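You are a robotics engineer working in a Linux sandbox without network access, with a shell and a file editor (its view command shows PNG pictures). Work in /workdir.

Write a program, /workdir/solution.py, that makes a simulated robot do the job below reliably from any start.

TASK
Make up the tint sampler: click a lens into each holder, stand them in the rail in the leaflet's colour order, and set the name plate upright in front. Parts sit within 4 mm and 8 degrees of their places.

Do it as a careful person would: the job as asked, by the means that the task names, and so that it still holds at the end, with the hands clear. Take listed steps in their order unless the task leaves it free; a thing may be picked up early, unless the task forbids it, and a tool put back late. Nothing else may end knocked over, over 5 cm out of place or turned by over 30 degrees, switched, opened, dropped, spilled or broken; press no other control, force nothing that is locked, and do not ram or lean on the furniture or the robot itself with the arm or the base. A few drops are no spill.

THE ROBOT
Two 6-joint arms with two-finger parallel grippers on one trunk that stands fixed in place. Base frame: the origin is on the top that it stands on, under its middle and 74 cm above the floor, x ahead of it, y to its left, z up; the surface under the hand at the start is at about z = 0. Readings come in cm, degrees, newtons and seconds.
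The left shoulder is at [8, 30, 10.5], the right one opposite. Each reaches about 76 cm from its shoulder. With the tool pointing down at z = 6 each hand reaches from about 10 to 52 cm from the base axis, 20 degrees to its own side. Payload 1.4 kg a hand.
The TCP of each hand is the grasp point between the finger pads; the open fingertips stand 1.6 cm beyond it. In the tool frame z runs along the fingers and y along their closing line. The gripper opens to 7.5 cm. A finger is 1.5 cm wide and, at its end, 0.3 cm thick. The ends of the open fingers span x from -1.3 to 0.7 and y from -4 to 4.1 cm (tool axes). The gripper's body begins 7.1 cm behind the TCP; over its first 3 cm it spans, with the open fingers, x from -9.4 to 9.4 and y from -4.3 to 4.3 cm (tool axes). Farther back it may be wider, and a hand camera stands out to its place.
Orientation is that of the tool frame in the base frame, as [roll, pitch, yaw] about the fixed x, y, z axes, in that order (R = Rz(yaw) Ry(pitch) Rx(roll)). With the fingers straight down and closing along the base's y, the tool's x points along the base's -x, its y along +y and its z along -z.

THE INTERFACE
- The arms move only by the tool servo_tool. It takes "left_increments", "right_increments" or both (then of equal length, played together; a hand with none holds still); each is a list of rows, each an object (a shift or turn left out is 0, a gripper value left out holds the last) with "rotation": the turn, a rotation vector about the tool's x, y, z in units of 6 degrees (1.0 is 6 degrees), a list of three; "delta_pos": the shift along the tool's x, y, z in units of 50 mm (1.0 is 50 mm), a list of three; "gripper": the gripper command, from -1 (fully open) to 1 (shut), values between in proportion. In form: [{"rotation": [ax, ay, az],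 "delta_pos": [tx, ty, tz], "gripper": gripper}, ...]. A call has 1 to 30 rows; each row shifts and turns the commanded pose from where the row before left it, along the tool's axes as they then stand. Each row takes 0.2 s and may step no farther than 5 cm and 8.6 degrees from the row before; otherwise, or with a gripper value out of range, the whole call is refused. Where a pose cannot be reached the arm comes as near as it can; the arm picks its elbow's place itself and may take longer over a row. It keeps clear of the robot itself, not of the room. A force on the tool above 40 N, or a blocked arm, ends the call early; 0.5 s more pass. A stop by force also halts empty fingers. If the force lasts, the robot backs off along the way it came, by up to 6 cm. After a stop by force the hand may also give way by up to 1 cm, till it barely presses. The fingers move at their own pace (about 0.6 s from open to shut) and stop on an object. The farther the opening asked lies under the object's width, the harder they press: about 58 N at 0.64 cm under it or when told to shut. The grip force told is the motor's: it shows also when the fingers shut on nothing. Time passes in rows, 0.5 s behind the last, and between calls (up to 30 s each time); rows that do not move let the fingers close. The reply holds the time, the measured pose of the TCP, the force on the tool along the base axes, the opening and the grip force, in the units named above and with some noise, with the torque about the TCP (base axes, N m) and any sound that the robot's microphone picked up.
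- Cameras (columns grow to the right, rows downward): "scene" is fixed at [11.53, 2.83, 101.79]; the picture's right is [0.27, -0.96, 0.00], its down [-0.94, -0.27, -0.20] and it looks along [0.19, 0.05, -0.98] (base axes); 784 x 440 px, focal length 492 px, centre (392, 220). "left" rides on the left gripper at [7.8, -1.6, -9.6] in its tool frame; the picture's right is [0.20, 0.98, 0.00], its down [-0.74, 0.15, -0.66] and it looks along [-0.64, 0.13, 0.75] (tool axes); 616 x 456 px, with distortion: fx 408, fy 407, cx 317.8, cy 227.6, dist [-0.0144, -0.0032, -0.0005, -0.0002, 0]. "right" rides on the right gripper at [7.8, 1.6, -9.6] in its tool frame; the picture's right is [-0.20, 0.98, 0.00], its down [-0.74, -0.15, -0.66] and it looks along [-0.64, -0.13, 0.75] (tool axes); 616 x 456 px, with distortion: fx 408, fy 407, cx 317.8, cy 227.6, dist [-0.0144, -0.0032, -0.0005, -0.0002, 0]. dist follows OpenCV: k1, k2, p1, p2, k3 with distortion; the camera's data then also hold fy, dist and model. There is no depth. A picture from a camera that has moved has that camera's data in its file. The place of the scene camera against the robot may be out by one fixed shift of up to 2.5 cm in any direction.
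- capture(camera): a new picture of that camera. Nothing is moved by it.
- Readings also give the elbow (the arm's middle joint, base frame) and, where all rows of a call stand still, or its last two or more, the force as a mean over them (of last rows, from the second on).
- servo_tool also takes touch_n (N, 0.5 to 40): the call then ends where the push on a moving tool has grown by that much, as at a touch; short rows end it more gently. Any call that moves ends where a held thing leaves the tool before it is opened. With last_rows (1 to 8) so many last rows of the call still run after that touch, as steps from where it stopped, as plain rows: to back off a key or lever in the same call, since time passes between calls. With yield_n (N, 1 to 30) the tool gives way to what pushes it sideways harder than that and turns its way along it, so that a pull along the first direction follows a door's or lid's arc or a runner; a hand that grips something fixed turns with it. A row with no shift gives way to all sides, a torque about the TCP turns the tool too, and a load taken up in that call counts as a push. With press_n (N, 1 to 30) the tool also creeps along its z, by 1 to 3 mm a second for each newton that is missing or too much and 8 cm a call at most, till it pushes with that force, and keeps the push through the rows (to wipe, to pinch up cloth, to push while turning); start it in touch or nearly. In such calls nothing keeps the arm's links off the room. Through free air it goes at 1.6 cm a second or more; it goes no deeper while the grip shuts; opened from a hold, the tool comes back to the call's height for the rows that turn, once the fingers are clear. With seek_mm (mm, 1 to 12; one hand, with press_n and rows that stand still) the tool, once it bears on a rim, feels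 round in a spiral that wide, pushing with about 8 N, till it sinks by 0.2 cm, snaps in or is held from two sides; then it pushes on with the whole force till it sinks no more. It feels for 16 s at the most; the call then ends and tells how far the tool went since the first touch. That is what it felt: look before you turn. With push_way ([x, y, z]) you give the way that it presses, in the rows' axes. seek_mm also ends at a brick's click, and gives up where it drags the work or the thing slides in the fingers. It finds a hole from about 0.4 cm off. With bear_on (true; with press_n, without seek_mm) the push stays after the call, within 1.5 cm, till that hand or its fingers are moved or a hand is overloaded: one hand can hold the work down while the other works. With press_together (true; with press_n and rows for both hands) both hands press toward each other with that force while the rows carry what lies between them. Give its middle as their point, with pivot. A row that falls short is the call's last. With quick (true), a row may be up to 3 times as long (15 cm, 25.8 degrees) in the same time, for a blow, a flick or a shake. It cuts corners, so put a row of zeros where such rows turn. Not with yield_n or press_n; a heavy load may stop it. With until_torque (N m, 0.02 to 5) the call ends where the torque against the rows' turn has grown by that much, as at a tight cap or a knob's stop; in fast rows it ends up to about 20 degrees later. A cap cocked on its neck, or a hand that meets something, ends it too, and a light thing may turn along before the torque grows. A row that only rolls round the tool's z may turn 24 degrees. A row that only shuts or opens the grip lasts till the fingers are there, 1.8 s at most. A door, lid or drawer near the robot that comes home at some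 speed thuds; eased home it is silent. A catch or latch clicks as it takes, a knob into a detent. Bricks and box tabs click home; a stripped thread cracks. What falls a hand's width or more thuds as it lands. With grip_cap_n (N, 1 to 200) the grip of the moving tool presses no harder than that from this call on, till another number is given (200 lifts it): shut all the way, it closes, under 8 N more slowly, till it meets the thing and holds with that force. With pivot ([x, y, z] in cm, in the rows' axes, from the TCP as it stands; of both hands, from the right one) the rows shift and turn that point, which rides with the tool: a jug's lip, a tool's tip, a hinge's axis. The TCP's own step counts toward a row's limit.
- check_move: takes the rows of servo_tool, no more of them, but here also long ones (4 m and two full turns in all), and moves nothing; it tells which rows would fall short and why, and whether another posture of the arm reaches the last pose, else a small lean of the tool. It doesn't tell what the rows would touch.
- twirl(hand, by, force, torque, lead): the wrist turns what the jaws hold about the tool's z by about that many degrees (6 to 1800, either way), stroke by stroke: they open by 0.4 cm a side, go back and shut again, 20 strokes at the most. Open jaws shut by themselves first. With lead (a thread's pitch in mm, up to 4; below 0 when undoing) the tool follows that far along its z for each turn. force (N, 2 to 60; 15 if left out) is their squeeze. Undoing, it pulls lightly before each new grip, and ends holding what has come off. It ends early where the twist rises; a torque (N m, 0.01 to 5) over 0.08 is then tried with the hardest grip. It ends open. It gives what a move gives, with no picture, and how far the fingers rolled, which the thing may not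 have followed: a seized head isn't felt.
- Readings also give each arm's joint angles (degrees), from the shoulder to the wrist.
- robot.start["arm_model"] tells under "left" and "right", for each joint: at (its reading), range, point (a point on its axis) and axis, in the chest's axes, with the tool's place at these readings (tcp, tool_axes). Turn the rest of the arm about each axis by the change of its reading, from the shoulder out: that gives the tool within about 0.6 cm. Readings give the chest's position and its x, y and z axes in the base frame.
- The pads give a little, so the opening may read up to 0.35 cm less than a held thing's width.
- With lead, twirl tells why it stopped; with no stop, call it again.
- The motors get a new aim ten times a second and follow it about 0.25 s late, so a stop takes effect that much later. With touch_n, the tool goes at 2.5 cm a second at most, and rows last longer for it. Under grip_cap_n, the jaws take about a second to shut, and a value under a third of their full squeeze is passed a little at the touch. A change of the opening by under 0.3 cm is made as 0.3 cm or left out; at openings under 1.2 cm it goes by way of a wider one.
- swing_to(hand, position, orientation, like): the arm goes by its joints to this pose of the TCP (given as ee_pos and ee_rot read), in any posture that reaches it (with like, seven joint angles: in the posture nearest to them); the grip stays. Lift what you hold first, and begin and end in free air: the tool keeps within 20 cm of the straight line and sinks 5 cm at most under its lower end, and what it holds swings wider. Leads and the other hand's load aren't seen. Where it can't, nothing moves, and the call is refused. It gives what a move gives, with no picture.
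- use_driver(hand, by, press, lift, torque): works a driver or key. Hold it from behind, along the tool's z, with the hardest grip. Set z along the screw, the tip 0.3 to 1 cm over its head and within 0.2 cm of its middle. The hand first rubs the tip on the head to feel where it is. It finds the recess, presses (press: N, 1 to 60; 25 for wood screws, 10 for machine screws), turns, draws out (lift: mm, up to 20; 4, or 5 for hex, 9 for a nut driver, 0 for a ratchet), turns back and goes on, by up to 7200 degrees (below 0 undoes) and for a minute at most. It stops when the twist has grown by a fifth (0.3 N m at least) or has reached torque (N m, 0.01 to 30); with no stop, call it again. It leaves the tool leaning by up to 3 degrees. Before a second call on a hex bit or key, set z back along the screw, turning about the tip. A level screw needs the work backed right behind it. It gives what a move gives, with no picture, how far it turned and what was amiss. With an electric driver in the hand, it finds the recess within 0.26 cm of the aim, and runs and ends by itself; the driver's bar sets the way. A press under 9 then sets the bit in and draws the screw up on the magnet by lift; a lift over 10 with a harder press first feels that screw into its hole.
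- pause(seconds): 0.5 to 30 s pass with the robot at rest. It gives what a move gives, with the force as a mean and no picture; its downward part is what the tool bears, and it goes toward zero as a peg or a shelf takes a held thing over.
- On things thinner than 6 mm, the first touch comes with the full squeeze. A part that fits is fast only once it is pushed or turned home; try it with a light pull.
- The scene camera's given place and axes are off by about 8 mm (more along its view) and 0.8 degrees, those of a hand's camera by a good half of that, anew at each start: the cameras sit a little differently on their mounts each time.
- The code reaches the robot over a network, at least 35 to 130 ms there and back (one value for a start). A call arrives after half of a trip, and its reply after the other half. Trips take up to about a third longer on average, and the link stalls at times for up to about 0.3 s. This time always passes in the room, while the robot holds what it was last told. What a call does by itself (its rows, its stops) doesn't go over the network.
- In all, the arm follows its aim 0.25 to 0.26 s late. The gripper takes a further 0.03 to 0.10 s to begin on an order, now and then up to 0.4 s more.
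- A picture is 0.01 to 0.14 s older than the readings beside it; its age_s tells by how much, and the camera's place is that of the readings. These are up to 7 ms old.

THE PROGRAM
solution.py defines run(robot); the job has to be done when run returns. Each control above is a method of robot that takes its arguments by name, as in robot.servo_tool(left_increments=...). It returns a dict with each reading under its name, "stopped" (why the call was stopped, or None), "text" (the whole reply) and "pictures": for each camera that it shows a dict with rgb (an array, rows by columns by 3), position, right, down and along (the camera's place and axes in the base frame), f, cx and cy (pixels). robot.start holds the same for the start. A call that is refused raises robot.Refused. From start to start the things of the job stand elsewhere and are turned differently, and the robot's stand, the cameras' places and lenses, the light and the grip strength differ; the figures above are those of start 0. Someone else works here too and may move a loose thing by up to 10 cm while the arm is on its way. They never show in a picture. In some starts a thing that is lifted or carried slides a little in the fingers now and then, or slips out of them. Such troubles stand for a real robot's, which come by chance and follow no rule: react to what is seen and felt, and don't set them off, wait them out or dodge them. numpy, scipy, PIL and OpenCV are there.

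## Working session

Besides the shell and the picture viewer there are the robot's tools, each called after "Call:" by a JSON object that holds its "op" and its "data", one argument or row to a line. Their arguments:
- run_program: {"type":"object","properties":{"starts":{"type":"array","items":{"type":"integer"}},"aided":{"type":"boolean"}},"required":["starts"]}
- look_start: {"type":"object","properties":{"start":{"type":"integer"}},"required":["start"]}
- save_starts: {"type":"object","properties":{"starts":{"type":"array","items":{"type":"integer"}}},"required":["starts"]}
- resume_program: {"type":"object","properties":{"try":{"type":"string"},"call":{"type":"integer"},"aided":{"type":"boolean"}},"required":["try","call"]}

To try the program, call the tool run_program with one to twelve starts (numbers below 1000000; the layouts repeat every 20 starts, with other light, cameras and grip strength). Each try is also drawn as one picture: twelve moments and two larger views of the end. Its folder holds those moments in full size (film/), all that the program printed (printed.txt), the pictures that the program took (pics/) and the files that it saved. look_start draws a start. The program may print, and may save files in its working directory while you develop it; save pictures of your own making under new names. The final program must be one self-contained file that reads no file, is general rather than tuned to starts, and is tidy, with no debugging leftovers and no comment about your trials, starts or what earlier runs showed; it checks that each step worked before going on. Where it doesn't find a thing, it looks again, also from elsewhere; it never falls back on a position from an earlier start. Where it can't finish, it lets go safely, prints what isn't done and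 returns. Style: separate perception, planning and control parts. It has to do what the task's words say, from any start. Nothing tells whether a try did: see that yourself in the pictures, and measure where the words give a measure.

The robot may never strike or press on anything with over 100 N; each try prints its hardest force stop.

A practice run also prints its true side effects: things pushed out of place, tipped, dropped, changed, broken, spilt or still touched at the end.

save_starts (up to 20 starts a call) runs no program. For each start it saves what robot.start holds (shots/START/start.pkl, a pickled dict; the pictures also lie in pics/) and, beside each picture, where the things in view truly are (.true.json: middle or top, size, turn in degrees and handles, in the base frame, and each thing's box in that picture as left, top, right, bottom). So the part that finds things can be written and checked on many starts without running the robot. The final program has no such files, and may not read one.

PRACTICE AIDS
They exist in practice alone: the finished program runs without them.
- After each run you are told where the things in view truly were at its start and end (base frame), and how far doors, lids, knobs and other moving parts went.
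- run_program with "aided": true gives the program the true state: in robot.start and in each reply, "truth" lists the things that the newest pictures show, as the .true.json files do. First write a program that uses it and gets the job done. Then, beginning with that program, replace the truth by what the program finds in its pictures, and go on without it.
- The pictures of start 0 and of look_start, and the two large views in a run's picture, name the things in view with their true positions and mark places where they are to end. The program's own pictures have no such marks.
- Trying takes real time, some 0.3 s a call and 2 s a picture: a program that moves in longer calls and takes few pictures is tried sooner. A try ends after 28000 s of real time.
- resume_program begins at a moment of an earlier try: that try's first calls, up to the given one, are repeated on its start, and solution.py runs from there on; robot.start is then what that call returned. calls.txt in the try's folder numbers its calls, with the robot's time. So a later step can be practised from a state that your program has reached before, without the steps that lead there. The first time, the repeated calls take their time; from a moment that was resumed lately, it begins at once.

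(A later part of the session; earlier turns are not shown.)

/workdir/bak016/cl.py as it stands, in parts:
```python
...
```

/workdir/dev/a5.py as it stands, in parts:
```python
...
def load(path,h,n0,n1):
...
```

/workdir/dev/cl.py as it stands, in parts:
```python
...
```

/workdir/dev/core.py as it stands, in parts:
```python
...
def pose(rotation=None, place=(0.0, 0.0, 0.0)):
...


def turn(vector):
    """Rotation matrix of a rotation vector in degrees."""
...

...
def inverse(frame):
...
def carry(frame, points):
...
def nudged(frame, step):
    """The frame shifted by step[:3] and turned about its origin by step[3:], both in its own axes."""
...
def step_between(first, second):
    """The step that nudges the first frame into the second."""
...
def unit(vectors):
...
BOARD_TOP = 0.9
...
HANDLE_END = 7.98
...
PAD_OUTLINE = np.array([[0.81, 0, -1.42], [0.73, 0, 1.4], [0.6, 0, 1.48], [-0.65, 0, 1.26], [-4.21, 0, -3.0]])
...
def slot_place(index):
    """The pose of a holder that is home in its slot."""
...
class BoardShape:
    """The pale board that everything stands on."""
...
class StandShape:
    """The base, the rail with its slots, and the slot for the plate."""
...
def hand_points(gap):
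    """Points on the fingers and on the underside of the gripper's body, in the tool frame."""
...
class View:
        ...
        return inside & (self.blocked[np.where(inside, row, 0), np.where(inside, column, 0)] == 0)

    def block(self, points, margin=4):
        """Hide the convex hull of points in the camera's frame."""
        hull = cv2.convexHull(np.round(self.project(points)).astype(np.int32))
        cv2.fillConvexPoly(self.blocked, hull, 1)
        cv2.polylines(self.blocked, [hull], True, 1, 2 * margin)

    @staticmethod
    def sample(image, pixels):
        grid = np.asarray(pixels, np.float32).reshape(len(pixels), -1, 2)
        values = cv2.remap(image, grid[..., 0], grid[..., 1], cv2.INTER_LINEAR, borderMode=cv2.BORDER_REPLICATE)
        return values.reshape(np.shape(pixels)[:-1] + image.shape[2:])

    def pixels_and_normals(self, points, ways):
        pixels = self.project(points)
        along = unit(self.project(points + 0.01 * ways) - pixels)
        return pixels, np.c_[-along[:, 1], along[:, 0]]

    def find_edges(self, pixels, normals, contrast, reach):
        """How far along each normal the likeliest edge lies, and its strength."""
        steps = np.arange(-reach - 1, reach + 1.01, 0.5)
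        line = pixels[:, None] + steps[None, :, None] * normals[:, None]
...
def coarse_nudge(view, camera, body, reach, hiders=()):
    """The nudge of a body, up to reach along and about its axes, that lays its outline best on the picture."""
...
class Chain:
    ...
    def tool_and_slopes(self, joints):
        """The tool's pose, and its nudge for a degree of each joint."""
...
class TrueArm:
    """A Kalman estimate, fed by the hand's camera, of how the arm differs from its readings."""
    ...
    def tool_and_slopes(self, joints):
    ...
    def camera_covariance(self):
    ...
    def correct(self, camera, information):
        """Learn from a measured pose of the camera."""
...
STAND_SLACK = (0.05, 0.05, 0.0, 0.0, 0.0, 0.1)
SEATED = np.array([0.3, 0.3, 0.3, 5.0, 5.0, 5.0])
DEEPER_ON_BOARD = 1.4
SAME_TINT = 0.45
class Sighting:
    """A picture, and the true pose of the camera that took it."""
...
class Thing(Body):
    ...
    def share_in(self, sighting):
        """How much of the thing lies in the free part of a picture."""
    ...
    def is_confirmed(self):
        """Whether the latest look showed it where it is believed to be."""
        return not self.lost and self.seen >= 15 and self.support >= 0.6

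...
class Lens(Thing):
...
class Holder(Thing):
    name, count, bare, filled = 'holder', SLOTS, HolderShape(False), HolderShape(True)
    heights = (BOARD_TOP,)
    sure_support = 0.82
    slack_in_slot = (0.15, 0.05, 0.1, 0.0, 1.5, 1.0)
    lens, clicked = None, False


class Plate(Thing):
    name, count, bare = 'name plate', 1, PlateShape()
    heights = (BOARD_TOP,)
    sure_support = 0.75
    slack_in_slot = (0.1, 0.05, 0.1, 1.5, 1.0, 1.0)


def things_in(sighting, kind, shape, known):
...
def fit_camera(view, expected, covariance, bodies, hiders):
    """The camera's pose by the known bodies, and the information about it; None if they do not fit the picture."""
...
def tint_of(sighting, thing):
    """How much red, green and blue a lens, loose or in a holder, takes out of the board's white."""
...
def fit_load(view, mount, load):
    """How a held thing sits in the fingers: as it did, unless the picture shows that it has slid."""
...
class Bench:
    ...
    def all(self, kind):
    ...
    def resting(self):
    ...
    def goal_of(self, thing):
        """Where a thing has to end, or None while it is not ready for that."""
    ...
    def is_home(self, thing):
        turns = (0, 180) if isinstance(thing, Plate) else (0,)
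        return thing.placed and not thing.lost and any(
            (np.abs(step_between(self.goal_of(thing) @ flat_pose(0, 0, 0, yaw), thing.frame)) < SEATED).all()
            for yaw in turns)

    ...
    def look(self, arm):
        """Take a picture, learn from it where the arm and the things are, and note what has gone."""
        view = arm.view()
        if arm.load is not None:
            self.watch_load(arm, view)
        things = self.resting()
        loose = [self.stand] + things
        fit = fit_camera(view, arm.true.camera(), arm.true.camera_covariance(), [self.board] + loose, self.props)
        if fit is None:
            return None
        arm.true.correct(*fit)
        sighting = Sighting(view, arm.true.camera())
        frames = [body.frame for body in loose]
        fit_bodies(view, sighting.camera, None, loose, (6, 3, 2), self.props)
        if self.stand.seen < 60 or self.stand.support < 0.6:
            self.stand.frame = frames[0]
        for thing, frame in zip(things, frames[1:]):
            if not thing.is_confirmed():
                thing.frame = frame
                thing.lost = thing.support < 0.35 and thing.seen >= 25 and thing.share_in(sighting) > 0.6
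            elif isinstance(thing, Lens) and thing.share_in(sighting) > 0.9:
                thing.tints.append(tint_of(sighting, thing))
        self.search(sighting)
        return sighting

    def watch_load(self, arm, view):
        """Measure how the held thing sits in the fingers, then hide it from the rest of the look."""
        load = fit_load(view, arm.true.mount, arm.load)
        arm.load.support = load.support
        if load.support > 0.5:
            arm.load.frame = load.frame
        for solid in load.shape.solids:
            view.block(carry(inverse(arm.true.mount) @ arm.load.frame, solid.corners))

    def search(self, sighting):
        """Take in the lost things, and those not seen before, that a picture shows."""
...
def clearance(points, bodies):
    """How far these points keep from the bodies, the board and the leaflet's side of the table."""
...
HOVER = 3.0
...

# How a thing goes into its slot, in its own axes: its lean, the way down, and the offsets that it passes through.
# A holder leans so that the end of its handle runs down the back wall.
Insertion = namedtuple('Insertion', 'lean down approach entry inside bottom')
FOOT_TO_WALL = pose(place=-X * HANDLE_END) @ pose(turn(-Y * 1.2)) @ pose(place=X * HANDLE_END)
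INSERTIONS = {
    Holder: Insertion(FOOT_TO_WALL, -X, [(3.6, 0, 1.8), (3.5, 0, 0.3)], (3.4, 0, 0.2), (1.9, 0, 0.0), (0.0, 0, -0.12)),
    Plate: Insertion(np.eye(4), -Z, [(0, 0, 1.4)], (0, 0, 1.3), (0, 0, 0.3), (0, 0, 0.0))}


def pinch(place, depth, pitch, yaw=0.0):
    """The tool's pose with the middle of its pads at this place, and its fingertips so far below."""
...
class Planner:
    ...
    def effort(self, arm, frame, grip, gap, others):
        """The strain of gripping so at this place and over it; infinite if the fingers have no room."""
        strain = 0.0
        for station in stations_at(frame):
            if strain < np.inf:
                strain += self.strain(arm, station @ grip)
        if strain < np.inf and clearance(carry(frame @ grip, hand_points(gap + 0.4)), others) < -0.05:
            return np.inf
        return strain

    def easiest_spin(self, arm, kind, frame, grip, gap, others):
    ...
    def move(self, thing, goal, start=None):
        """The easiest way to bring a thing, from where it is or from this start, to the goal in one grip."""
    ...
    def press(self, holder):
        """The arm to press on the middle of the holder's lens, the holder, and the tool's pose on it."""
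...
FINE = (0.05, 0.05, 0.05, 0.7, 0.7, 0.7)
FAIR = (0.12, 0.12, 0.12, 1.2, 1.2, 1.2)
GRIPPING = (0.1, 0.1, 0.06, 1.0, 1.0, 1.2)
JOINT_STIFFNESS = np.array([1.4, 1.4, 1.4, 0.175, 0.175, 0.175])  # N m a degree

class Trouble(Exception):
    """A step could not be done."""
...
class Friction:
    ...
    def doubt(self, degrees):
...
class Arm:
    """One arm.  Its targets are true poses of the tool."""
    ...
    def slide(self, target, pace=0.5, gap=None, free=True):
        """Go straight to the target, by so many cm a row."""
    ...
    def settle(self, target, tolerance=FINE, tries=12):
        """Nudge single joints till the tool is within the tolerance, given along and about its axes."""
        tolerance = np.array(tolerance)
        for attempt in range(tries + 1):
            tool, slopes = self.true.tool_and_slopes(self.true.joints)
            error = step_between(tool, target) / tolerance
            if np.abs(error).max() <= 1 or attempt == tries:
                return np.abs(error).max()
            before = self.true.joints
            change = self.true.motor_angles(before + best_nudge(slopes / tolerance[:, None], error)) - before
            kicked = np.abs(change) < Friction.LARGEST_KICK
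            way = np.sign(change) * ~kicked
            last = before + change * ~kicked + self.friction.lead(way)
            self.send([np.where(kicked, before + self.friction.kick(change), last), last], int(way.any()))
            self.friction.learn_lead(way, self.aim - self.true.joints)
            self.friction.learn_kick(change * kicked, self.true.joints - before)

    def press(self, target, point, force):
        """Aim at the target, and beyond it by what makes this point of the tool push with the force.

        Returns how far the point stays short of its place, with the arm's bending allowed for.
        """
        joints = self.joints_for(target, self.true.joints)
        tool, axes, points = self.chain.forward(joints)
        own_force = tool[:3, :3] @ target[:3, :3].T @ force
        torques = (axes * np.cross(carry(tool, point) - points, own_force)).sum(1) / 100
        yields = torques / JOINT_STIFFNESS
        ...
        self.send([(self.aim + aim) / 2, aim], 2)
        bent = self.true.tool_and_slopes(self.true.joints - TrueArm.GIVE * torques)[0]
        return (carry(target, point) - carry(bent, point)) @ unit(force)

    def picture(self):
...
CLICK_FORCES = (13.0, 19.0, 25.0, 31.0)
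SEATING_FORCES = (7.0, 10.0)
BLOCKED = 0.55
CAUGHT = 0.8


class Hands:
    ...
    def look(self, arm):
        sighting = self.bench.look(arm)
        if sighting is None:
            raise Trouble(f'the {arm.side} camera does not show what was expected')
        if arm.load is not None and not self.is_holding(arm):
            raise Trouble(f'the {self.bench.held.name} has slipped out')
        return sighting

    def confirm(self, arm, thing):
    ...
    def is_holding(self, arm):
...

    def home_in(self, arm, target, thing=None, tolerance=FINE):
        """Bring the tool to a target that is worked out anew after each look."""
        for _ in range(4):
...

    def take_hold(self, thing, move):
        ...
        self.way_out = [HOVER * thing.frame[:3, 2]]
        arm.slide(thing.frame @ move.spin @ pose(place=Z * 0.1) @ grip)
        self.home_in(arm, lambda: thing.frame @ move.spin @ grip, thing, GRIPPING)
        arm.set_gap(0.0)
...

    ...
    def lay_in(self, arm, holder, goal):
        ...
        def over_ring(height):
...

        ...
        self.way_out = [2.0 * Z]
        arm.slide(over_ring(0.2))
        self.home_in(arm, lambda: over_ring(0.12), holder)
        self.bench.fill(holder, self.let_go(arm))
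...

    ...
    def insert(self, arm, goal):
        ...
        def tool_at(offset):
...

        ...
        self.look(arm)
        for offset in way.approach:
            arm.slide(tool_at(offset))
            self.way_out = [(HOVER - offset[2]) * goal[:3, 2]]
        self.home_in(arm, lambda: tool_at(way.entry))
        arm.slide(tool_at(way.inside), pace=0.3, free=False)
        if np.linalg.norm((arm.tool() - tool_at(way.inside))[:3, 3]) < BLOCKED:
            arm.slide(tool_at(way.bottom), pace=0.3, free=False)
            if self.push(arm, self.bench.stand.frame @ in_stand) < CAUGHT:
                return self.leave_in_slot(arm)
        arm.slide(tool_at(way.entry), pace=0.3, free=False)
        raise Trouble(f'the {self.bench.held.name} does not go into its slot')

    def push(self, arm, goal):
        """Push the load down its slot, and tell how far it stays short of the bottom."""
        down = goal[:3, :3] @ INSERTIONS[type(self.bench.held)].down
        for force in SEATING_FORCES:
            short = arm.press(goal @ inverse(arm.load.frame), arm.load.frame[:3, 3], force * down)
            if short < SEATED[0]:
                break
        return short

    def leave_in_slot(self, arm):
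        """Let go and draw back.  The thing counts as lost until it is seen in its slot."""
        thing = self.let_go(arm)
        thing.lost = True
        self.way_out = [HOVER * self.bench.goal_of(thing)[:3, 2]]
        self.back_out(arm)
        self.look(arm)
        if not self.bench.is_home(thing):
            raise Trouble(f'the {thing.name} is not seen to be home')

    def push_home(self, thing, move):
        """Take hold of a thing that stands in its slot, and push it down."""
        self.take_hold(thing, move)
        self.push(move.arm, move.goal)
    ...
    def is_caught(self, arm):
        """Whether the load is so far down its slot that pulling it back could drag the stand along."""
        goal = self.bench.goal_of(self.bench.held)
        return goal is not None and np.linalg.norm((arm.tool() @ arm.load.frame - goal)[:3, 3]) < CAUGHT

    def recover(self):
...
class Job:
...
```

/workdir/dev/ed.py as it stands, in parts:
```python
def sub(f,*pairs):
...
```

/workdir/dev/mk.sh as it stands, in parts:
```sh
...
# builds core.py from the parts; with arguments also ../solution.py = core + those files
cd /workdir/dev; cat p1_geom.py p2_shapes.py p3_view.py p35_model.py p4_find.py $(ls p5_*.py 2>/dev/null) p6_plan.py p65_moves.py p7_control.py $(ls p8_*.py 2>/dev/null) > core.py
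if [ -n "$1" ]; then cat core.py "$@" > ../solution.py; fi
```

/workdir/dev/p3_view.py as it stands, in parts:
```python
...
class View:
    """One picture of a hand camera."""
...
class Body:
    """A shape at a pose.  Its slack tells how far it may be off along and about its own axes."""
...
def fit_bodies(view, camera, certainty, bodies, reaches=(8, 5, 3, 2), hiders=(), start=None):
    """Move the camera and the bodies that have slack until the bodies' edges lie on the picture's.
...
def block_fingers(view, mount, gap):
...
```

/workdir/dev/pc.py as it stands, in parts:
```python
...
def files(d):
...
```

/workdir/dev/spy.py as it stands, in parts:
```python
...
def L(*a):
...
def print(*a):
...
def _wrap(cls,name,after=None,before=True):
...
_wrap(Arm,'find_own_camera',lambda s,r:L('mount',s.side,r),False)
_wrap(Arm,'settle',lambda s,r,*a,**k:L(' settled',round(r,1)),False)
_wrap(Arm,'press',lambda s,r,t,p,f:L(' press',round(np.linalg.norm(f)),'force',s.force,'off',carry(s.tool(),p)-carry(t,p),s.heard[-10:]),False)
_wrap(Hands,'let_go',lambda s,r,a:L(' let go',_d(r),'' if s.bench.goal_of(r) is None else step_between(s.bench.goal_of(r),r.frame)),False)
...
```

View /workdir/dev/m1.png

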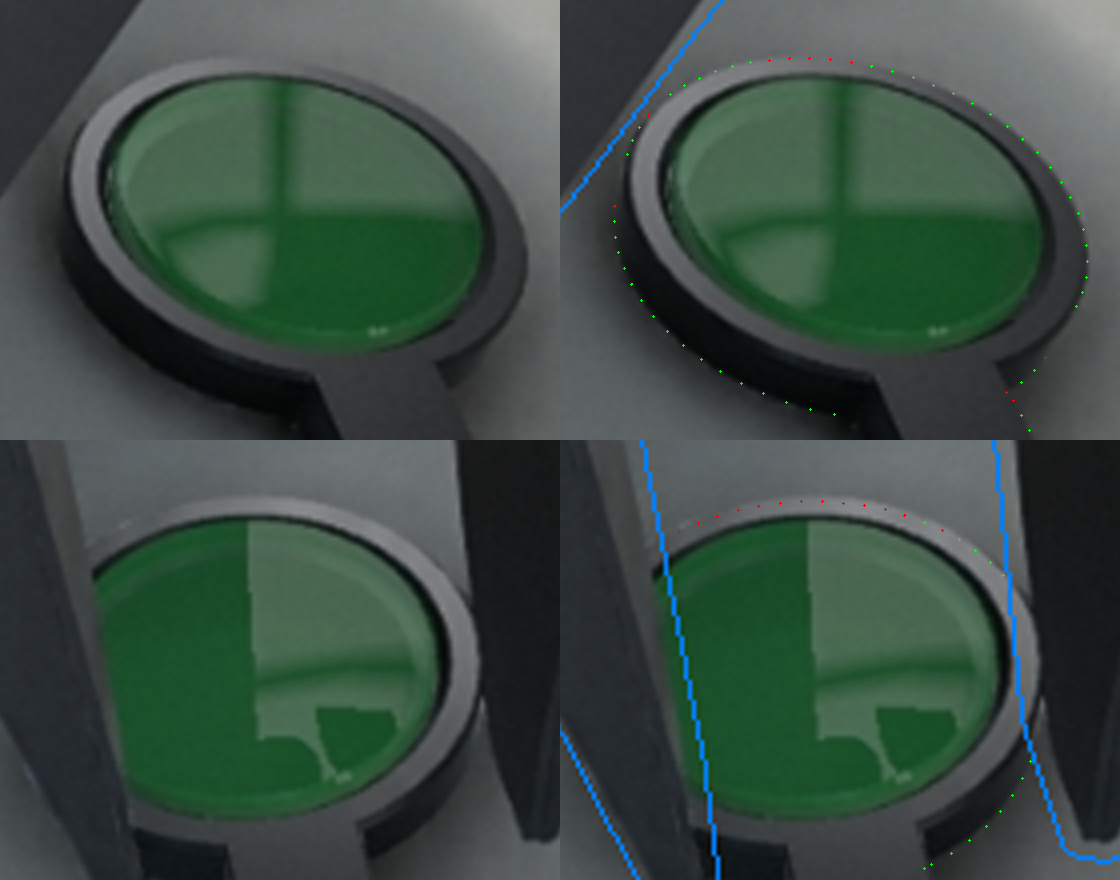

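```bash
cd /workdir/dev && export OMP_NUM_THREADS=1 OPENBLAS_NUM_THREADS=1; cat > t7.py <<'E'
import pickle,sys,glob,numpy as np,core as S,pc
np.set_printoptions(precision=2,suppress=True,linewidth=200)
name=sys.argv[1]; allr=[]
for d in sorted(glob.glob('../runs/'+sys.argv[2]+'*')):
    F,log=pc.files(d); first=None
    for r in pickle.load(open(d+'/looks.pkl','rb')):
        if r['held']!=name or r['load'] is None: first=None; continue
        first=r['load0'] if first is None else first
        v=S.View(pc.picture(F,log,r['call'])); S.block_fingers(v,r['mount'],r['gap'])
        sh={'lens':S.Lens.bare,'holder':S.Holder.filled,'name plate':S.Plate.bare}[name]; out=[]
        for w in (0,0.35,1.0):
            S.GLARE_WEIGHT=w
            t=S.Body(sh,first,S.FIRM_HOLD); S.fit_bodies(v,r['mount'],None,[t],(3,2)); out.append(t.support)
        S.GLARE_WEIGHT=0.35
        l=S.fit_load(v,r['mount'],S.Body(sh,first)); st=S.step_between(first,l.frame)
        allr.append(out)
        if out[1]<0.8 or np.abs(st/[.1,.1,.1,2,2,2]).max()>1: print(d[-3:],r['call'],'z %.1f'%(r['tool']@first)[2,3],t.seen,np.array(out),st[[0,2,4]],round(l.support,2))
print(len(allr),np.percentile(allr,[1,5,25,50],axis=0))
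E
python3 t7.py lens 016
```

```text
122 157 z 5.3 39 [0.79 0.79 0.79] [-0.01  0.07  0.21] 0.95
122 164 z 2.2 39 [0.56 0.59 0.64] [-0.1   0.2   0.99] 0.68
122 167 z 2.3 39 [0.67 0.67 0.64] [-0.1   0.2   1.09] 0.78
122 170 z 2.3 39 [0.67 0.67 0.69] [-0.09  0.18  1.11] 0.84
122 198 z 5.3 40 [0.62 0.7  0.78] [ 0.03  0.04 -0.39] 0.98
122 203 z 2.2 40 [0.65 0.72 0.7 ] [-0.02  0.12 -0.07] 0.92
122 207 z 2.2 40 [0.65 0.78 0.72] [-0.03  0.12  0.14] 0.9
123 61 z 5.2 39 [0.74 0.77 0.82] [-0.05  0.07  0.12] 0.95
123 64 z 2.3 39 [0.68 0.77 0.79] [-0.08  0.1   0.31] 0.95
123 74 z 2.3 39 [0.66 0.79 0.82] [-0.09  0.13  0.62] 0.97
123 79 z 2.4 39 [0.74 0.79 0.82] [-0.07  0.1   0.34] 0.95
123 108 z 2.1 40 [0.12 0.7  0.7 ] [-0.   0.1 -0.2] 0.92
123 114 z 2.2 40 [0.45 0.72 0.82] [-0.02  0.14  0.7 ] 0.9
123 116 z 2.2 40 [0.3  0.68 0.72] [-0.01  0.12  0.5 ] 0.9
123 141 z 2.2 40 [0.3  0.68 0.75] [-0.03  0.15  0.74] 0.88
123 335 z 2.2 38 [0.58 0.63 0.71] [-0.02 -0.    0.01] 0.63
123 360 z 5.4 40 [0.7  0.72 0.75] [-0.02  0.05 -0.06] 0.97
123 363 z 2.1 40 [0.53 0.62 0.78] [ 0.2  -0.01  3.99] 0.92
123 384 z 5.4 39 [0.67 0.72 0.72] [-0.03  0.09 -0.08] 0.97
123 398 z 2.2 40 [0.55 0.68 0.68] [-0.1   0.19  0.29] 0.85
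125 66 z 5.2 40 [0.72 0.75 0.78] [-0.01  0.05  1.02] 0.9
125 73 z 2.2 40 [0.68 0.68 0.72] [ 0.07 -0.09  0.26] 0.78
125 222 z 2.2 39 [0.46 0.46 0.72] [-0.24  0.15 -5.74] 0.87
125 235 z 2.3 39 [0.72 0.72 0.82] [-0.06  0.14  0.66] 0.82
125 242 z 2.2 39 [0.64 0.67 0.82] [ 0.02  0.   -0.02] 0.67
126 171 z 2.1 40 [0.64 0.75 0.65] [ 0.03  0.01 -0.01] 0.75
126 274 z 2.2 39 [0.33 0.69 0.92] [-0.07  0.18  0.04] 0.9
126 348 z 13.1 33 [0.55 0.55 0.61] [-0. -0.  0.] 0.55
126 350 z 13.2 33 [0.61 0.64 0.64] [-0. -0.  0.] 0.64
126 352 z 13.2 33 [0.55 0.61 0.61] [ 0.  0. -0.] 0.61
126 354 z 13.4 34 [0.52 0.62 0.65] [-0. -0.  0.] 0.62
91 [[0.19 0.54 0.61]
 [0.35 0.62 0.64]
 [0.62 0.74 0.77]
 [0.72 0.88 0.85]]
```

```bash
cd /workdir/dev && export OMP_NUM_THREADS=1 OPENBLAS_NUM_THREADS=1; cat > t8.py <<'E'
import pickle,sys,glob,numpy as np,core as S,pc
np.set_printoptions(precision=2,suppress=True,linewidth=200)
d=glob.glob('../runs/*'+sys.argv[1])[-1]; F,log=pc.files(d); R=pickle.load(open(d+'/looks.pkl','rb')); st=S.StandShape()
for i,r in enumerate(R):
    if r['call'] not in map(int,sys.argv[2:]): continue
    for slack in (S.STAND_SLACK,(0.15,0.08,0,0,0,0.4),(0.3,0.15,0,0,0,0.8)):
        v=S.View(pc.picture(F,log,r['call'])); S.block_fingers(v,r['mount'],r['gap'])
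        stand=S.Body(st,R[i-1]['stand'],slack); B=[]
        for (name,f,lost,held),t in zip(r['things0'],r['things']):
            sh={'lens':S.Lens.bare,'holder':S.Holder.filled if t[4] else S.Holder.bare,'name plate':S.Plate.bare}[name]
            if not lost and not held: B.append(S.Body(sh,f,S.LYING_SLACK))
        cam=r['before']@r['mount']
        c,info=S.fit_camera(v,cam,r['cov'],[S.Body(S.BoardShape(),np.eye(4)),stand]+B,[])
        noise=np.linalg.inv(info+1e-4*np.eye(6))+np.diag(S.TrueArm.PICTURE_NOISE**2)
        c2=S.nudged(cam,r['cov']@np.linalg.solve(r['cov']+noise,S.step_between(cam,c)))
        S.fit_bodies(v,c2,None,[stand]+B,(6,3,2),[])
        print(r['call'],slack[0],'tool',S.step_between(r['before'],c2@S.inverse(r['mount'])),'stand',S.step_between(R[i-1]['stand'],stand.frame)[[0,1,5]],round(stand.support,2),stand.seen,[(b.seen,round(float(b.support),2)) for b in B if b.seen>10])
E
python3 t8.py 016_start123 463 470 497 522 546 582; python3 t8.py 016_start122 $(grep -A0 'slot search' ../runs/016_start122/log.txt | cut -d] -f1 | tr -d '[' | head -4)
```

```text
463 0.05 tool [-0.09 -0.02  0.06  0.04 -0.04 -0.15] stand [-0.18  0.04  0.16] 0.61 93 []
463 0.15 tool [-0.02 -0.02 -0.    0.04 -0.03 -0.03] stand [-0.26  0.03  0.65] 0.84 92 []
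463 0.3 tool [-0.01 -0.01 -0.01  0.03 -0.03 -0.03] stand [-0.27  0.04  0.67] 0.85 92 []
470 0.05 tool [-0.02  0.02  0.01 -0.13  0.    0.13] stand [-0.07  0.02  0.05] 0.76 187 [(52, 1.0), (107, 1.0), (126, 0.96)]
470 0.15 tool [-0.    0.02  0.02 -0.1   0.03  0.05] stand [-0.2   0.03  0.48] 0.79 187 [(52, 1.0), (107, 1.0), (127, 0.96)]
470 0.3 tool [ 0.    0.03  0.02 -0.08  0.03  0.01] stand [-0.24  0.04  0.63] 0.79 187 [(52, 1.0), (107, 1.0), (127, 0.96)]
497 0.05 tool [ 0.02 -0.05  0.07  0.12  0.09  0.07] stand [-0.02  0.03  0.05] 0.79 217 []
497 0.15 tool [ 0.06 -0.03  0.05  0.07  0.1  -0.02] stand [-0.07  0.06  0.22] 0.8 217 []
497 0.3 tool [ 0.06 -0.01  0.04  0.05  0.1  -0.04] stand [-0.09  0.08  0.25] 0.81 217 []
522 0.05 tool [-0.02 -0.01  0.07  0.03  0.02  0.04] stand [-0.14 -0.03 -0.16] 0.72 93 []
522 0.15 tool [ 0.03 -0.01  0.03  0.04  0.05 -0.04] stand [-0.22 -0.02 -0.38] 0.8 93 []
522 0.3 tool [ 0.04 -0.02  0.02  0.06  0.07 -0.06] stand [-0.26 -0.03 -0.31] 0.8 93 []
546 0.05 tool [-0.03  0.    0.05  0.01 -0.03  0.  ] stand [-0.07 -0.01  0.1 ] 0.85 130 [(48, 0.92), (41, 0.95)]
546 0.15 tool [-0.   -0.    0.03  0.03  0.03 -0.03] stand [-0.09 -0.04  0.28] 0.87 130 [(48, 0.92), (41, 0.95)]
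546 0.3 tool [ 0.   -0.01  0.02  0.05  0.04 -0.05] stand [-0.08 -0.05  0.35] 0.88 130 [(48, 0.92), (41, 0.95)]
582 0.05 tool [ 0.03  0.02  0.01 -0.04  0.02  0.07] stand [ 0.01 -0.02  0.02] 0.83 147 [(11, 1.0), (62, 0.92)]
582 0.15 tool [ 0.02  0.02  0.01 -0.04  0.01  0.05] stand [ 0.02 -0.04  0.16] 0.85 147 [(11, 1.0), (62, 0.92)]
582 0.3 tool [ 0.03  0.01  0.01 -0.03  0.    0.03] stand [ 0.02 -0.04  0.25] 0.86 146 [(11, 1.0), (62, 0.92)]Traceback (most recent call last):
  File "/workdir/dev/t8.py", line 5, in <module>
    if r['call'] not in map(int,sys.argv[2:]): continue
       ^^^^^^^^^^^^^^^^^^^^^^^^^^^^^^^^^^^^^^
ValueError: invalid literal for int() with base 10: '--'
```

```bash
cd /workdir/dev && for r in 122 125; do grep '  placed' ../runs/016_start$r/log.txt | python3 -c "
import sys,re,numpy as np
np.set_printoptions(precision=2,suppress=True,linewidth=200)
v={}
for l in sys.stdin:
    m=re.search(r'placed (\D+?)(None|\d)@.*?\]/-?\d+ \[(.*?)\] ([\d.]+) (\d+)',l)
    v.setdefault(m[1],[]).append(list(map(float,m[3].split()))+[float(m[4]),int(m[5])])
for k,x in v.items(): print(k,len(x),'\n',np.percentile(x,[0,10,50,90,100],axis=0))
"; done; awk -F'[][]' '$2>=675 && $2<=705' ../runs/016_start123/log.txt | cut -c1-180 | head -30
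```

```text
holder 93 
 [[-0.03 -0.08 -0.29 -0.11 -0.69 -0.34  0.76 16.  ]
 [-0.01 -0.05 -0.13 -0.06  0.25 -0.24  0.85 29.  ]
 [ 0.01  0.   -0.07  0.01  0.78 -0.05  0.91 60.  ]
 [ 0.06  0.04 -0.02  0.12  1.08  0.18  0.99 78.  ]
 [ 0.21  0.11 -0.01  0.16  1.34  0.43  1.   79.  ]]
name plate 5 
 [[ -0.03   0.01  -0.08  -0.21  -0.15  -0.03   0.99  67.  ]
 [ -0.03   0.02  -0.08   0.01  -0.09  -0.01   0.99  74.2 ]
 [ -0.01   0.05  -0.06   1.08   0.02   0.02   0.99 104.  ]
 [ -0.     0.05  -0.02   1.37   0.1    0.12   1.   170.4 ]
 [  0.     0.05  -0.02   1.46   0.12   0.15   1.   172.  ]]
holder 174 
 [[-0.05 -0.16 -0.42 -0.24 -1.21 -1.74  0.6  15.  ]
 [ 0.   -0.06 -0.25 -0.18  0.29 -0.41  0.74 19.3 ]
 [ 0.02 -0.02 -0.16 -0.03  1.19 -0.07  0.89 50.  ]
 [ 0.11  0.04 -0.08  0.17  1.6   0.2   0.99 78.7 ]
 [ 0.33  0.21 -0.02  0.34  2.17  0.77  1.   80.  ]]
name plate 5 
 [[ -0.08   0.01  -0.05  -0.52  -0.24   0.12   0.97  64.  ]
 [ -0.07   0.03  -0.05  -0.42  -0.23   0.15   0.98  64.4 ]
 [ -0.04   0.07  -0.01   0.24  -0.06   0.2    1.    80.  ]
 [ -0.01   0.08   0.01   0.97  -0.01   0.42   1.   170.  ]
 [  0.     0.08   0.02   1.23   0.01   0.45   1.   170.  ]]
[677]   look left [ 0.02  0.01 -0.   -0.02  0.05 -0.01] stand [-0.5   0.06] 0.52 0.92 102
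[677]      placed holder0@[ 4.89 17.6   8.97]/1 [ 0.2   0.09 -0.37 -0.38 -0.43  0.28] 0.96 54
[677]      placed holder1@[ 4.72 11.73  9.01]/1 [ 0.07  0.03 -0.18 -0.07  1.11  0.38] 0.91 55
[677]   confirmed holder0@[ 4.89 17.6   8.97]/1 0.96 54 [ 0.2   0.09 -0.37 -0.38 -0.43  0.28] 
[690]  settled 14.6
[691]   look left [ 0.05 -0.25 -0.18  0.53 -0.05  0.34] stand [-0.5   0.06] 0.52 0.54 103
[691]      placed holder0@[ 4.96 17.61  8.96]/0 [ 0.25  0.1  -0.43 -0.38  0.83 -0.26] 0.85 48
[691]      placed holder1@[ 4.72 11.73  9.01]/1 [ 0.07  0.03 -0.18 -0.07  1.11  0.38] 0.4 47
[691]   confirmed holder0@[ 4.96 17.61  8.96]/0 0.85 48 [ 0.25  0.1  -0.43 -0.38  0.83 -0.26] 
[703]  settled 12.8
[704]   look left [ 0.14 -0.12 -0.34  0.14 -0.46 -0.04] stand [-0.5   0.06] 0.52 0.23 102
[704]      placed holder0@[ 5.06 17.53  8.99]/-0 [ 0.34  0.02 -0.48 -0.38  1.03 -0.5 ] 0.73 49
[704]      placed holder1@[ 4.83 11.76  8.99]/-0 [ 0.14  0.05 -0.28 -0.08  0.74 -0.59] 0.72 54
[704]   confirmed holder0@[ 5.06 17.53  8.99]/-0 0.73 49 [ 0.34  0.02 -0.48 -0.38  1.03 -0.5 ] 
```

```bash
cd /workdir/dev && export OMP_NUM_THREADS=1 OPENBLAS_NUM_THREADS=1; awk -F'[][]' '$2>=660 && $2<=677' ../runs/016_start123/log.txt | grep -v placed| cut -c1-180 | tail -8; python3 cl.py 016_start123 676 684 | cut -c1-150; SC=1 python3 pc.py 016_start123 -o 677 691
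```

```text
[672] FIND_AGAIN holder5@[-11.96 -25.17   0.9 ]/-2
[674]   slot search holder5@[-11.96 -25.17   0.9 ]/-2 True [-17.68 -13.52   6.11  -0.86  44.99  -2.09] 0.54 81
[674]  recognise holderNone@[-11.88 -25.16   0.9 ]/-2 0.93 [array([0.91, 0.22, 0.65], dtype=float32)] True
[674]   look right [-0.05  0.    0.01  0.01 -0.1  -0.03] stand [-0.48  0.04] 0.46 0.83 184
[674] PUSH_HOME holder0@[ 4.89 17.63  9.03]/0 move(left 1.5 pitch -10)
[674] PARK right
[677]   look left [ 0.02  0.01 -0.   -0.02  0.05 -0.01] stand [-0.5   0.06] 0.52 0.92 102
[677]   confirmed holder0@[ 4.89 17.6   8.97]/1 0.96 54 [ 0.2   0.09 -0.37 -0.38 -0.43  0.28] 
676 17 [37.   19.54  8.52] [178.2  33.4 176.9] F [-1.66  1.35 -0.67] M [ 0.01  0.05 -0.05] 3.19  
677 capture []
678 9 [37.6  19.49  7.28] [179.4  32.3 177.1] F [-11.51   0.67   9.52] M [ 0.23 -0.08  0.21] 3.19  
679 3 [37.62 19.57  7.28] [179.2  32.3 177.1] F [-10.85  -0.9   12.91] M [ 0.22 -0.04  0.19] 3.17  
680 3 [37.65 19.6   7.27] [179.2  32.3 177.1] F [-10.96  -2.1   13.61] M [ 0.24 -0.03  0.19] 3.17  
681 3 [37.65 19.61  7.27] [179.1  32.3 177. ] F [-11.41  -2.4   13.83] M [ 0.22 -0.06  0.19] 3.17  
682 3 [37.67 19.64  7.26] [179.   32.3 176.6] F [-12.3  -3.   14.3] M [ 0.32 -0.05  0.11] 3.17  
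683 3 [37.74 19.67  7.26] [179.1  32.3 176.7] F [-13.08  -3.09  15.38] M [ 0.31 -0.05  0.17] 3.17  
684 3 [37.76 19.62  7.26] [179.3  32.3 176.8] F [-13.3  -0.8  16.6] M [ 0.25 -0.01  0.11] 3.17  
```

View /workdir/dev/m1.png

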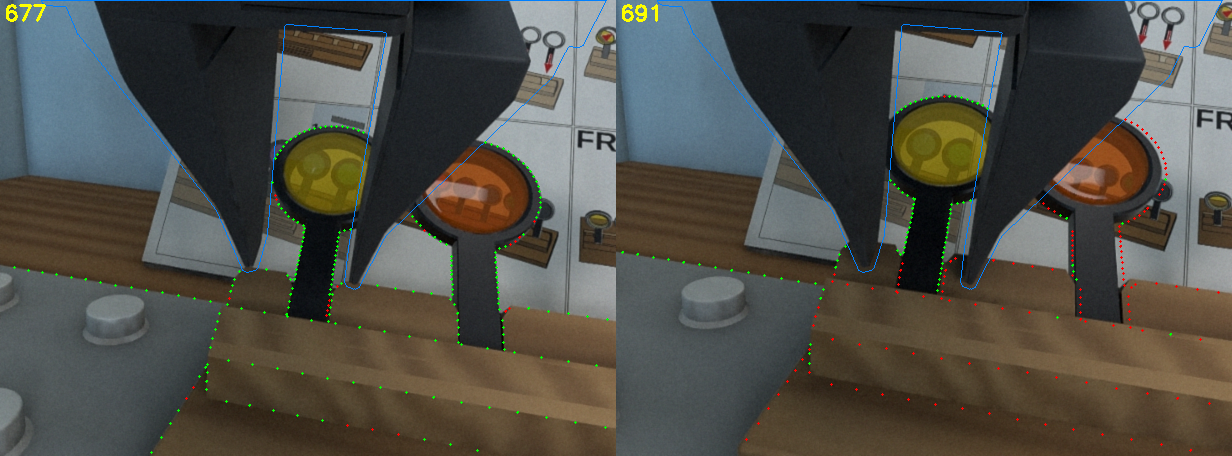

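```bash
cd /workdir/dev && export OMP_NUM_THREADS=1 OPENBLAS_NUM_THREADS=1; python3 - <<'E'
import pickle,numpy as np,core as S
np.set_printoptions(precision=2,suppress=True,linewidth=200)
R={r['call']:r for r in pickle.load(open('../runs/016_start123/looks.pkl','rb'))}
for c in (456,463,677,691):
    r=R[c]; foot=r['stand']@S.slot_place(0)@S.pose(place=-S.X*S.HANDLE_END); T=S.inverse(foot)@r['tool']
    print(c,'tcp',T[:3,3],'z',T[:3,2],'x',T[:3,0],'tips',S.carry(T,S.PAD_OUTLINE[[1,3]]))
print(S.pinch((S.HANDLE_GRIP,0,S.HANDLE_TOP),0.62,-10,0),S.HANDLE_GRIP)
E
SC=1 python3 pc.py 016_start123 456 463; python3 cl.py 016_start123 457 462 | cut -c1-150
```

```text
456 tcp [ 7.15 -0.09  2.3 ] z [-0.05 -0.   -1.  ] x [-1.   -0.01  0.05] tips [[ 6.35 -0.1   0.93]
 [ 7.73 -0.09  1.01]]
463 tcp [3.93 0.02 4.83] z [-0.05  0.01 -1.  ] x [-1.   -0.02  0.05] tips [[3.13 0.01 3.46]
 [4.51 0.04 3.53]]
677 tcp [3.28 0.33 3.61] z [-0.2   0.01 -0.98] x [-0.98  0.01  0.2 ] tips [[2.28 0.35 2.39]
 [3.66 0.34 2.25]]
691 tcp [2.99 0.19 2.18] z [-0.22 -0.01 -0.98] x [-0.98  0.02  0.22] tips [[1.97 0.19 0.98]
 [3.35 0.17 0.81]]
[[-0.98  0.   -0.17 -3.87]
 [ 0.    1.    0.    0.  ]
 [ 0.17  0.   -0.98  1.48]
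 [ 0.    0.    0.    1.  ]] -3.7800000000000002
457 8 [40.63 19.19  9.07] [179.3  42.7 177.9] F [ 2.46 -0.74  0.74] M [ 0.02  0.06 -0.03] 1.29  
458 10 [40.16 19.17  8.3 ] [179.4  44.8 178.4] F [ 4.04 -0.26  0.6 ] M [ 0.04  0.01 -0.07] 1.29  
459 6 [39.03 19.21  7.37] [179.2  41.6 177.7] F [3.32 0.18 5.03] M [ 0.09 -0.36  0.03] 1.29  
460 2 [39.33 19.28  7.62] [179.1  42.5 178. ] F [-1.3  0.4  0.1] M [ 0.05 -0.24  0.07] 1.29  
461 3 [39.32 19.31  7.62] [179.1  42.4 178. ] F [-0.58  0.21 -0.58] M [ 0.01 -0.01  0.04] 2.58  
462 9 [37.29 19.25  9.91] [179.1  42.4 178. ] F [ 0.25  0.87 -2.11] M [-0.03 -0.02 -0.06] 2.58  
```

```bash
cd /workdir/dev && export OMP_NUM_THREADS=1 OPENBLAS_NUM_THREADS=1; python3 - <<'E'
from ed import sub
sub('p4_find.py',
("SEATED = np.array([0.3, 0.3, 0.3, 5.0, 5.0, 5.0])\n","TOUCHED_STAND_SLACK = (0.2, 0.1, 0.0, 0.0, 0.0, 0.6)\nJUST_OVER_RING = 3.5\n"),
("self.seen >= 15 and self.support >= 0.6","self.seen >= 15 and self.support >= 0.5"),
("    slack_in_slot = (0.15, 0.05, 0.1, 0.0, 1.5, 1.0)\n","    slack_in_slot = (0.15, 0.05, 0.1, 0.0, 1.5, 1.0)\n    seated = (0.3, 0.5, 0.7, 6.0, 6.0, 6.0)\n"),
("    slack_in_slot = (0.1, 0.05, 0.1, 1.5, 1.0, 1.0)\n","    slack_in_slot = (0.1, 0.05, 0.1, 1.5, 1.0, 1.0)\n    seated = (0.4, 0.4, 0.3, 6.0, 6.0, 6.0)\n"),
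("thing.frame)) < SEATED).all()","thing.frame)) < thing.seated).all()"),
("""        things = self.resting()
        loose = [self.stand] + things
        fit = fit_camera(view, arm.true.camera(), arm.true.camera_covariance(), [self.board] + loose, self.props)
        if fit is None:
            return None
        arm.true.correct(*fit)
        sighting = Sighting(view, arm.true.camera())
        frames = [body.frame for body in loose]
        fit_bodies(view, sighting.camera, None, loose, (6, 3, 2), self.props)
        if self.stand.seen < 60 or self.stand.support < 0.6:
            self.stand.frame = frames[0]
        for thing, frame in zip(things, frames[1:]):
            if not thing.is_confirmed():
                thing.frame = frame
                thing.lost = thing.support < 0.35 and thing.seen >= 25 and thing.share_in(sighting) > 0.6
            elif isinstance(thing, Lens) and thing.share_in(sighting) > 0.9:
                thing.tints.append(tint_of(sighting, thing))
        self.search(sighting)
        return sighting

    def watch_load(self, arm, view):
        \"\"\"Measure how the held thing sits in the fingers, then hide it from the rest of the look.\"\"\"
        load = fit_load(view, arm.true.mount, arm.load)
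        arm.load.support = load.support
        if load.support > 0.5:
            arm.load.frame = load.frame
        for solid in load.shape.solids:
            view.block(carry(inverse(arm.true.mount) @ arm.load.frame, solid.corners))
""","""        landmarks = [self.board, self.stand] + self.resting()
        fit = fit_camera(view, arm.true.camera(), arm.true.camera_covariance(), landmarks, self.props)
        if fit is None:
            return None
        arm.true.correct(*fit)
        sighting = Sighting(view, arm.true.camera())
        self.track_stand(sighting)
        self.track_things(sighting)
        self.search(sighting)
        return sighting

    def watch_load(self, arm, view):
        \"\"\"Measure how the held thing sits in the fingers, then hide it from the rest of the look.

        A lens just over a dark ring has no clear outline, and is not measured there.
        \"\"\"
        if not isinstance(self.held, Lens) or (arm.tool() @ arm.load.frame)[2, 3] > JUST_OVER_RING:
            load = fit_load(view, arm.true.mount, arm.load)
            arm.load.support = load.support
            if load.support > 0.5:
                arm.load.frame = load.frame
        for solid in arm.load.shape.solids:
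            view.block(carry(inverse(arm.true.mount) @ arm.load.frame, solid.corners))

    def track_stand(self, sighting):
        \"\"\"The stand is not fixed to the board.  Follow it, together with what stands in it.\"\"\"
        view, camera, stand, hiders = sighting.view, sighting.camera, self.stand, self.resting() + self.props
        before = stand.frame
        fit_bodies(view, camera, None, [stand], (6, 3, 2), hiders)
        if stand.seen >= 80 and stand.support < 0.7:
            shoved = Body(stand.shape, before, TOUCHED_STAND_SLACK)
            shoved.frame = nudged(before, coarse_nudge(view, camera, shoved, (1.0, 0.5, 0, 0, 0, 2.5), hiders))
            fit_bodies(view, camera, None, [shoved], (4, 3, 2), hiders)
            if shoved.support > stand.support + 0.15:
                stand.frame, stand.support = shoved.frame, shoved.support
        if stand.seen < 60 or stand.support < 0.6:
            stand.frame = before
        elif stand.support > 0.75:
            stand.slack = np.array(STAND_SLACK)
        for thing in self.things:
            if thing.placed:
                thing.frame = stand.frame @ inverse(before) @ thing.frame

    def note_touch(self):
        self.stand.slack = np.array(TOUCHED_STAND_SLACK)

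    def track_things(self, sighting):
        things = self.resting()
        frames = [thing.frame for thing in things]
        fit_bodies(sighting.view, sighting.camera, None, things, (6, 3, 2), [self.stand] + self.props)
        for thing, frame in zip(things, frames):
            if not thing.is_confirmed():
                thing.frame = frame
                thing.lost = thing.support < 0.35 and thing.seen >= 25 and thing.share_in(sighting) > 0.6
            elif thing.placed and thing.seen * thing.support < 35:
                thing.frame = frame
            elif isinstance(thing, Lens) and thing.share_in(sighting) > 0.9:
                thing.tints.append(tint_of(sighting, thing))
"""))
sub('p65_moves.py',
("""# How a thing goes into its slot, in its own axes: its lean, the way down, and the offsets that it passes through.
# A holder leans so that the end of its handle runs down the back wall.
Insertion = namedtuple('Insertion', 'lean down approach entry inside bottom')
FOOT_TO_WALL = pose(place=-X * HANDLE_END) @ pose(turn(-Y * 1.2)) @ pose(place=X * HANDLE_END)
INSERTIONS = {
    Holder: Insertion(FOOT_TO_WALL, -X, [(3.6, 0, 1.8), (3.5, 0, 0.3)], (3.4, 0, 0.2), (1.9, 0, 0.0), (0.0, 0, -0.12)),
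    Plate: Insertion(np.eye(4), -Z, [(0, 0, 1.4)], (0, 0, 1.3), (0, 0, 0.3), (0, 0, 0.0))}
""","""# How a thing goes into its slot, in its own axes: its foot, its lean, the way up the slot, the way to push,
# and the offsets that it passes through.  A holder's foot runs down the back wall, and the push on it is
# steeper than the slot, so that it does not shove the stand.
Insertion = namedtuple('Insertion', 'foot lean up push approach entry descent bottom')
HOLDER_FOOT = -X * HANDLE_END
FOOT_TO_WALL = pose(place=HOLDER_FOOT) @ pose(turn(-Y * 1.2)) @ pose(place=-HOLDER_FOOT)
INSERTIONS = {
    Holder: Insertion(HOLDER_FOOT, FOOT_TO_WALL, X, -unit([1.0, 0.0, 0.36]), [(3.8, 0, 1.8), (3.7, 0, 0.45)],
                      (3.4, 0, 0.35), [(2.1, 0, 0.3), (1.6, 0, -0.25)], (0.0, 0, -0.25)),
    Plate: Insertion(np.zeros(3), np.eye(4), Z, -Z, [(0, 0, 1.5)], (0, 0, 1.3), [(0, 0, 0.4)], (0, 0, 0.0))}
"""),
("""        if strain < np.inf and clearance(carry(frame @ grip, hand_points(gap + 0.4)), others) < -0.05:
            return np.inf
        return strain
""","""        if strain == np.inf:
            return strain
        points = carry(frame @ grip, hand_points(gap + 0.4))
        above_board = points + Z * max(0.0, BOARD_TOP - points[:, 2].min())
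        return strain if clearance(above_board, others) > -0.05 else np.inf
"""))
sub('p7_control.py',
("GRIPPING = (0.1","ROUGH = (0.3, 0.3, 0.3, 2.5, 2.5, 2.5)\nGRIPPING = (0.1"),
("JOINT_STIFFNESS =","HELD_OFF = 0.5\nJOINT_STIFFNESS ="),
("""        tolerance = np.array(tolerance)
        for attempt in range(tries + 1):
            tool, slopes = self.true.tool_and_slopes(self.true.joints)
            error = step_between(tool, target) / tolerance
            if np.abs(error).max() <= 1 or attempt == tries:
                return np.abs(error).max()
""","""        tolerance, distances = np.array(tolerance), []
        for _ in range(tries):
            tool, slopes = self.true.tool_and_slopes(self.true.joints)
            error = step_between(tool, target) / tolerance
            if np.abs(error).max() <= 1:
                break
            distances.append(np.linalg.norm((target - tool)[:3, 3]))
            if len(distances) > 3 and min(distances[-4:]) > HELD_OFF:
                self.friction.doubt(0.7)
                raise Trouble(f'something holds the {self.side} arm off its place')
"""),
("Returns how far the point stays short of its place, with the arm's bending allowed for.","Returns where the point has got to, with the arm's bending allowed for."),
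("""        bent = self.true.tool_and_slopes(self.true.joints - TrueArm.GIVE * torques)[0]
        return (carry(target, point) - carry(bent, point)) @ unit(force)
""","""        return carry(self.true.tool_and_slopes(self.true.joints - TrueArm.GIVE * torques)[0], point)
"""))
sub('p8_job.py',
("""SEATING_FORCES = (7.0, 10.0)
BLOCKED = 0.55
CAUGHT = 0.8
""","""SEATING_FORCES = (4.5, 7.0)
# How far a thing is short of its aim, along its slot, when it counts as home, as caught in the slot, and as blocked.
HOME, CAUGHT, BLOCKED = 0.2, 0.8, 0.85
SLID = np.array([0.4, 0.4, 0.4, 5.0, 5.0, 5.0])
"""),
("""        sighting = self.bench.look(arm)
        if sighting is None:
            raise Trouble(f'the {arm.side} camera does not show what was expected')
        if arm.load is not None and not self.is_holding(arm):
            raise Trouble(f'the {self.bench.held.name} has slipped out')
        return sighting
""","""        before = arm.load and arm.load.frame
        sighting = self.bench.look(arm)
        if sighting is None:
            raise Trouble(f'the {arm.side} camera does not show what was expected')
        if arm.load is not None and not self.is_holding(arm):
            raise Trouble(f'the {self.bench.held.name} has slipped out')
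        if arm.load is not None and (np.abs(step_between(before, arm.load.frame)) > SLID).any():
            raise Trouble(f'the {self.bench.held.name} has slid in the fingers')
        return sighting
"""),
("""        arm.slide(thing.frame @ move.spin @ pose(place=Z * 0.1) @ grip)
        self.home_in""","""        self.come_near(arm, thing.frame @ move.spin @ pose(place=Z * 1.3) @ grip)
        arm.slide(thing.frame @ move.spin @ pose(place=Z * 0.1) @ grip)
        self.home_in"""),
("""    def home_in(self""","""    @staticmethod
    def come_near(arm, target):
        \"\"\"Go to a pose just short of a tight place, and take out there what the arm trails.\"\"\"
        arm.slide(target)
        arm.settle(target, ROUGH)

    def home_in(self"""),
("""        arm.slide(over_ring(0.2))
""","""        self.come_near(arm, over_ring(1.0))
        arm.slide(over_ring(0.2))
"""),
("""        for offset in way.approach:
            arm.slide(tool_at(offset))
            self.way_out = [(HOVER - offset[2]) * goal[:3, 2]]
        self.home_in(arm, lambda: tool_at(way.entry))
        arm.slide(tool_at(way.inside), pace=0.3, free=False)
        if np.linalg.norm((arm.tool() - tool_at(way.inside))[:3, 3]) < BLOCKED:
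            arm.slide(tool_at(way.bottom), pace=0.3, free=False)
            if self.push(arm, self.bench.stand.frame @ in_stand) < CAUGHT:
                return self.leave_in_slot(arm)
        arm.slide(tool_at(way.entry), pace=0.3, free=False)
        raise Trouble(f'the {self.bench.held.name} does not go into its slot')

    def push(self, arm, goal):
        \"\"\"Push the load down its slot, and tell how far it stays short of the bottom.\"\"\"
        down = goal[:3, :3] @ INSERTIONS[type(self.bench.held)].down
        for force in SEATING_FORCES:
            short = arm.press(goal @ inverse(arm.load.frame), arm.load.frame[:3, 3], force * down)
            if short < SEATED[0]:
                break
        return short
""","""        for offset in way.approach:
            self.way_out = [(HOVER - offset[2]) * goal[:3, 2]]
            self.come_near(arm, tool_at(offset))
        self.home_in(arm, lambda: tool_at(way.entry))
        self.bench.note_touch()
        for offset in way.descent:
            arm.slide(tool_at(offset), pace=0.3, free=False)
        if self.height_in_slot(arm) < way.descent[-1] @ way.up + BLOCKED:
            arm.slide(tool_at(way.bottom), pace=0.3, free=False)
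            if self.push(arm, self.bench.stand.frame @ in_stand) < CAUGHT:
                return self.leave_in_slot(arm)
        arm.slide(tool_at(way.entry), pace=0.3, free=False)
        raise Trouble(f'the {self.bench.held.name} does not go into its slot')

    def foot_in_slot(self, arm):
        \"\"\"Where the load's foot is, from its place at the bottom of the slot.\"\"\"
        foot = INSERTIONS[type(self.bench.held)].foot
        return carry(inverse(self.bench.goal_of(self.bench.held)) @ arm.tool() @ arm.load.frame, foot) - foot

    def height_in_slot(self, arm):
        return self.foot_in_slot(arm) @ INSERTIONS[type(self.bench.held)].up

    def push(self, arm, goal):
        \"\"\"Push the load down its slot, and tell how far it stays short of the bottom.\"\"\"
        way = INSERTIONS[type(self.bench.held)]
        start = goal @ pose(place=way.up * max(0.0, self.height_in_slot(arm))) @ inverse(arm.load.frame)
        self.bench.note_touch()
        for force in SEATING_FORCES:
            foot = arm.press(start, carry(arm.load.frame, way.foot), force * goal[:3, :3] @ way.push)
            short = (carry(inverse(goal), foot) - way.foot) @ way.up
            if short < HOME:
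                break
        return short
"""),
("""        goal = self.bench.goal_of(self.bench.held)
        return goal is not None and np.linalg.norm((arm.tool() @ arm.load.frame - goal)[:3, 3]) < CAUGHT
""","""        return self.bench.goal_of(self.bench.held) is not None and np.linalg.norm(self.foot_in_slot(arm)) < CAUGHT
"""))
sub('spy.py',
("_wrap(Arm,'settle',lambda s,r,*a,**k:L(' settled',round(r,1)),False)",
"""_settle=Arm.settle
def _settle2(s,t,tol=FINE,*a):
    n=len(_spy.log); e=step_between(s.tool(),t); _settle(s,t,tol,*a)
    if len(_spy.log)>n: L(' settled',tol[0],'from',e[:3],'in',len(_spy.log)-n,'to',round(np.abs(step_between(s.tool(),t)/tol).max(),1))
Arm.settle=_settle2
_slide=Arm.slide
def _slide2(s,t,*a,**k):
    _slide(s,t,*a,**k); H=_job.hands; b=H.bench
    if b.held is not None and b.goal_of(b.held) is not None and np.linalg.norm(H.foot_in_slot(s))<4.5: L('  foot',H.foot_in_slot(s),'err',step_between(t,s.tool()),'F',s.force)
Arm.slide=_slide2
_init=Job.__init__
def _init2(s,r):
    global _job
    _init(s,r); _job=s
Job.__init__=_init2"""),
("s.heard[-10:]),False)","s.heard[-10:] if np.linalg.norm(f)>10 else ''),False)"))
E
./mk.sh spy.py && python3 -c "import core" && grep -n "SEATED\|\.down\|\.inside" core.py
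```

```text
(no output)
```

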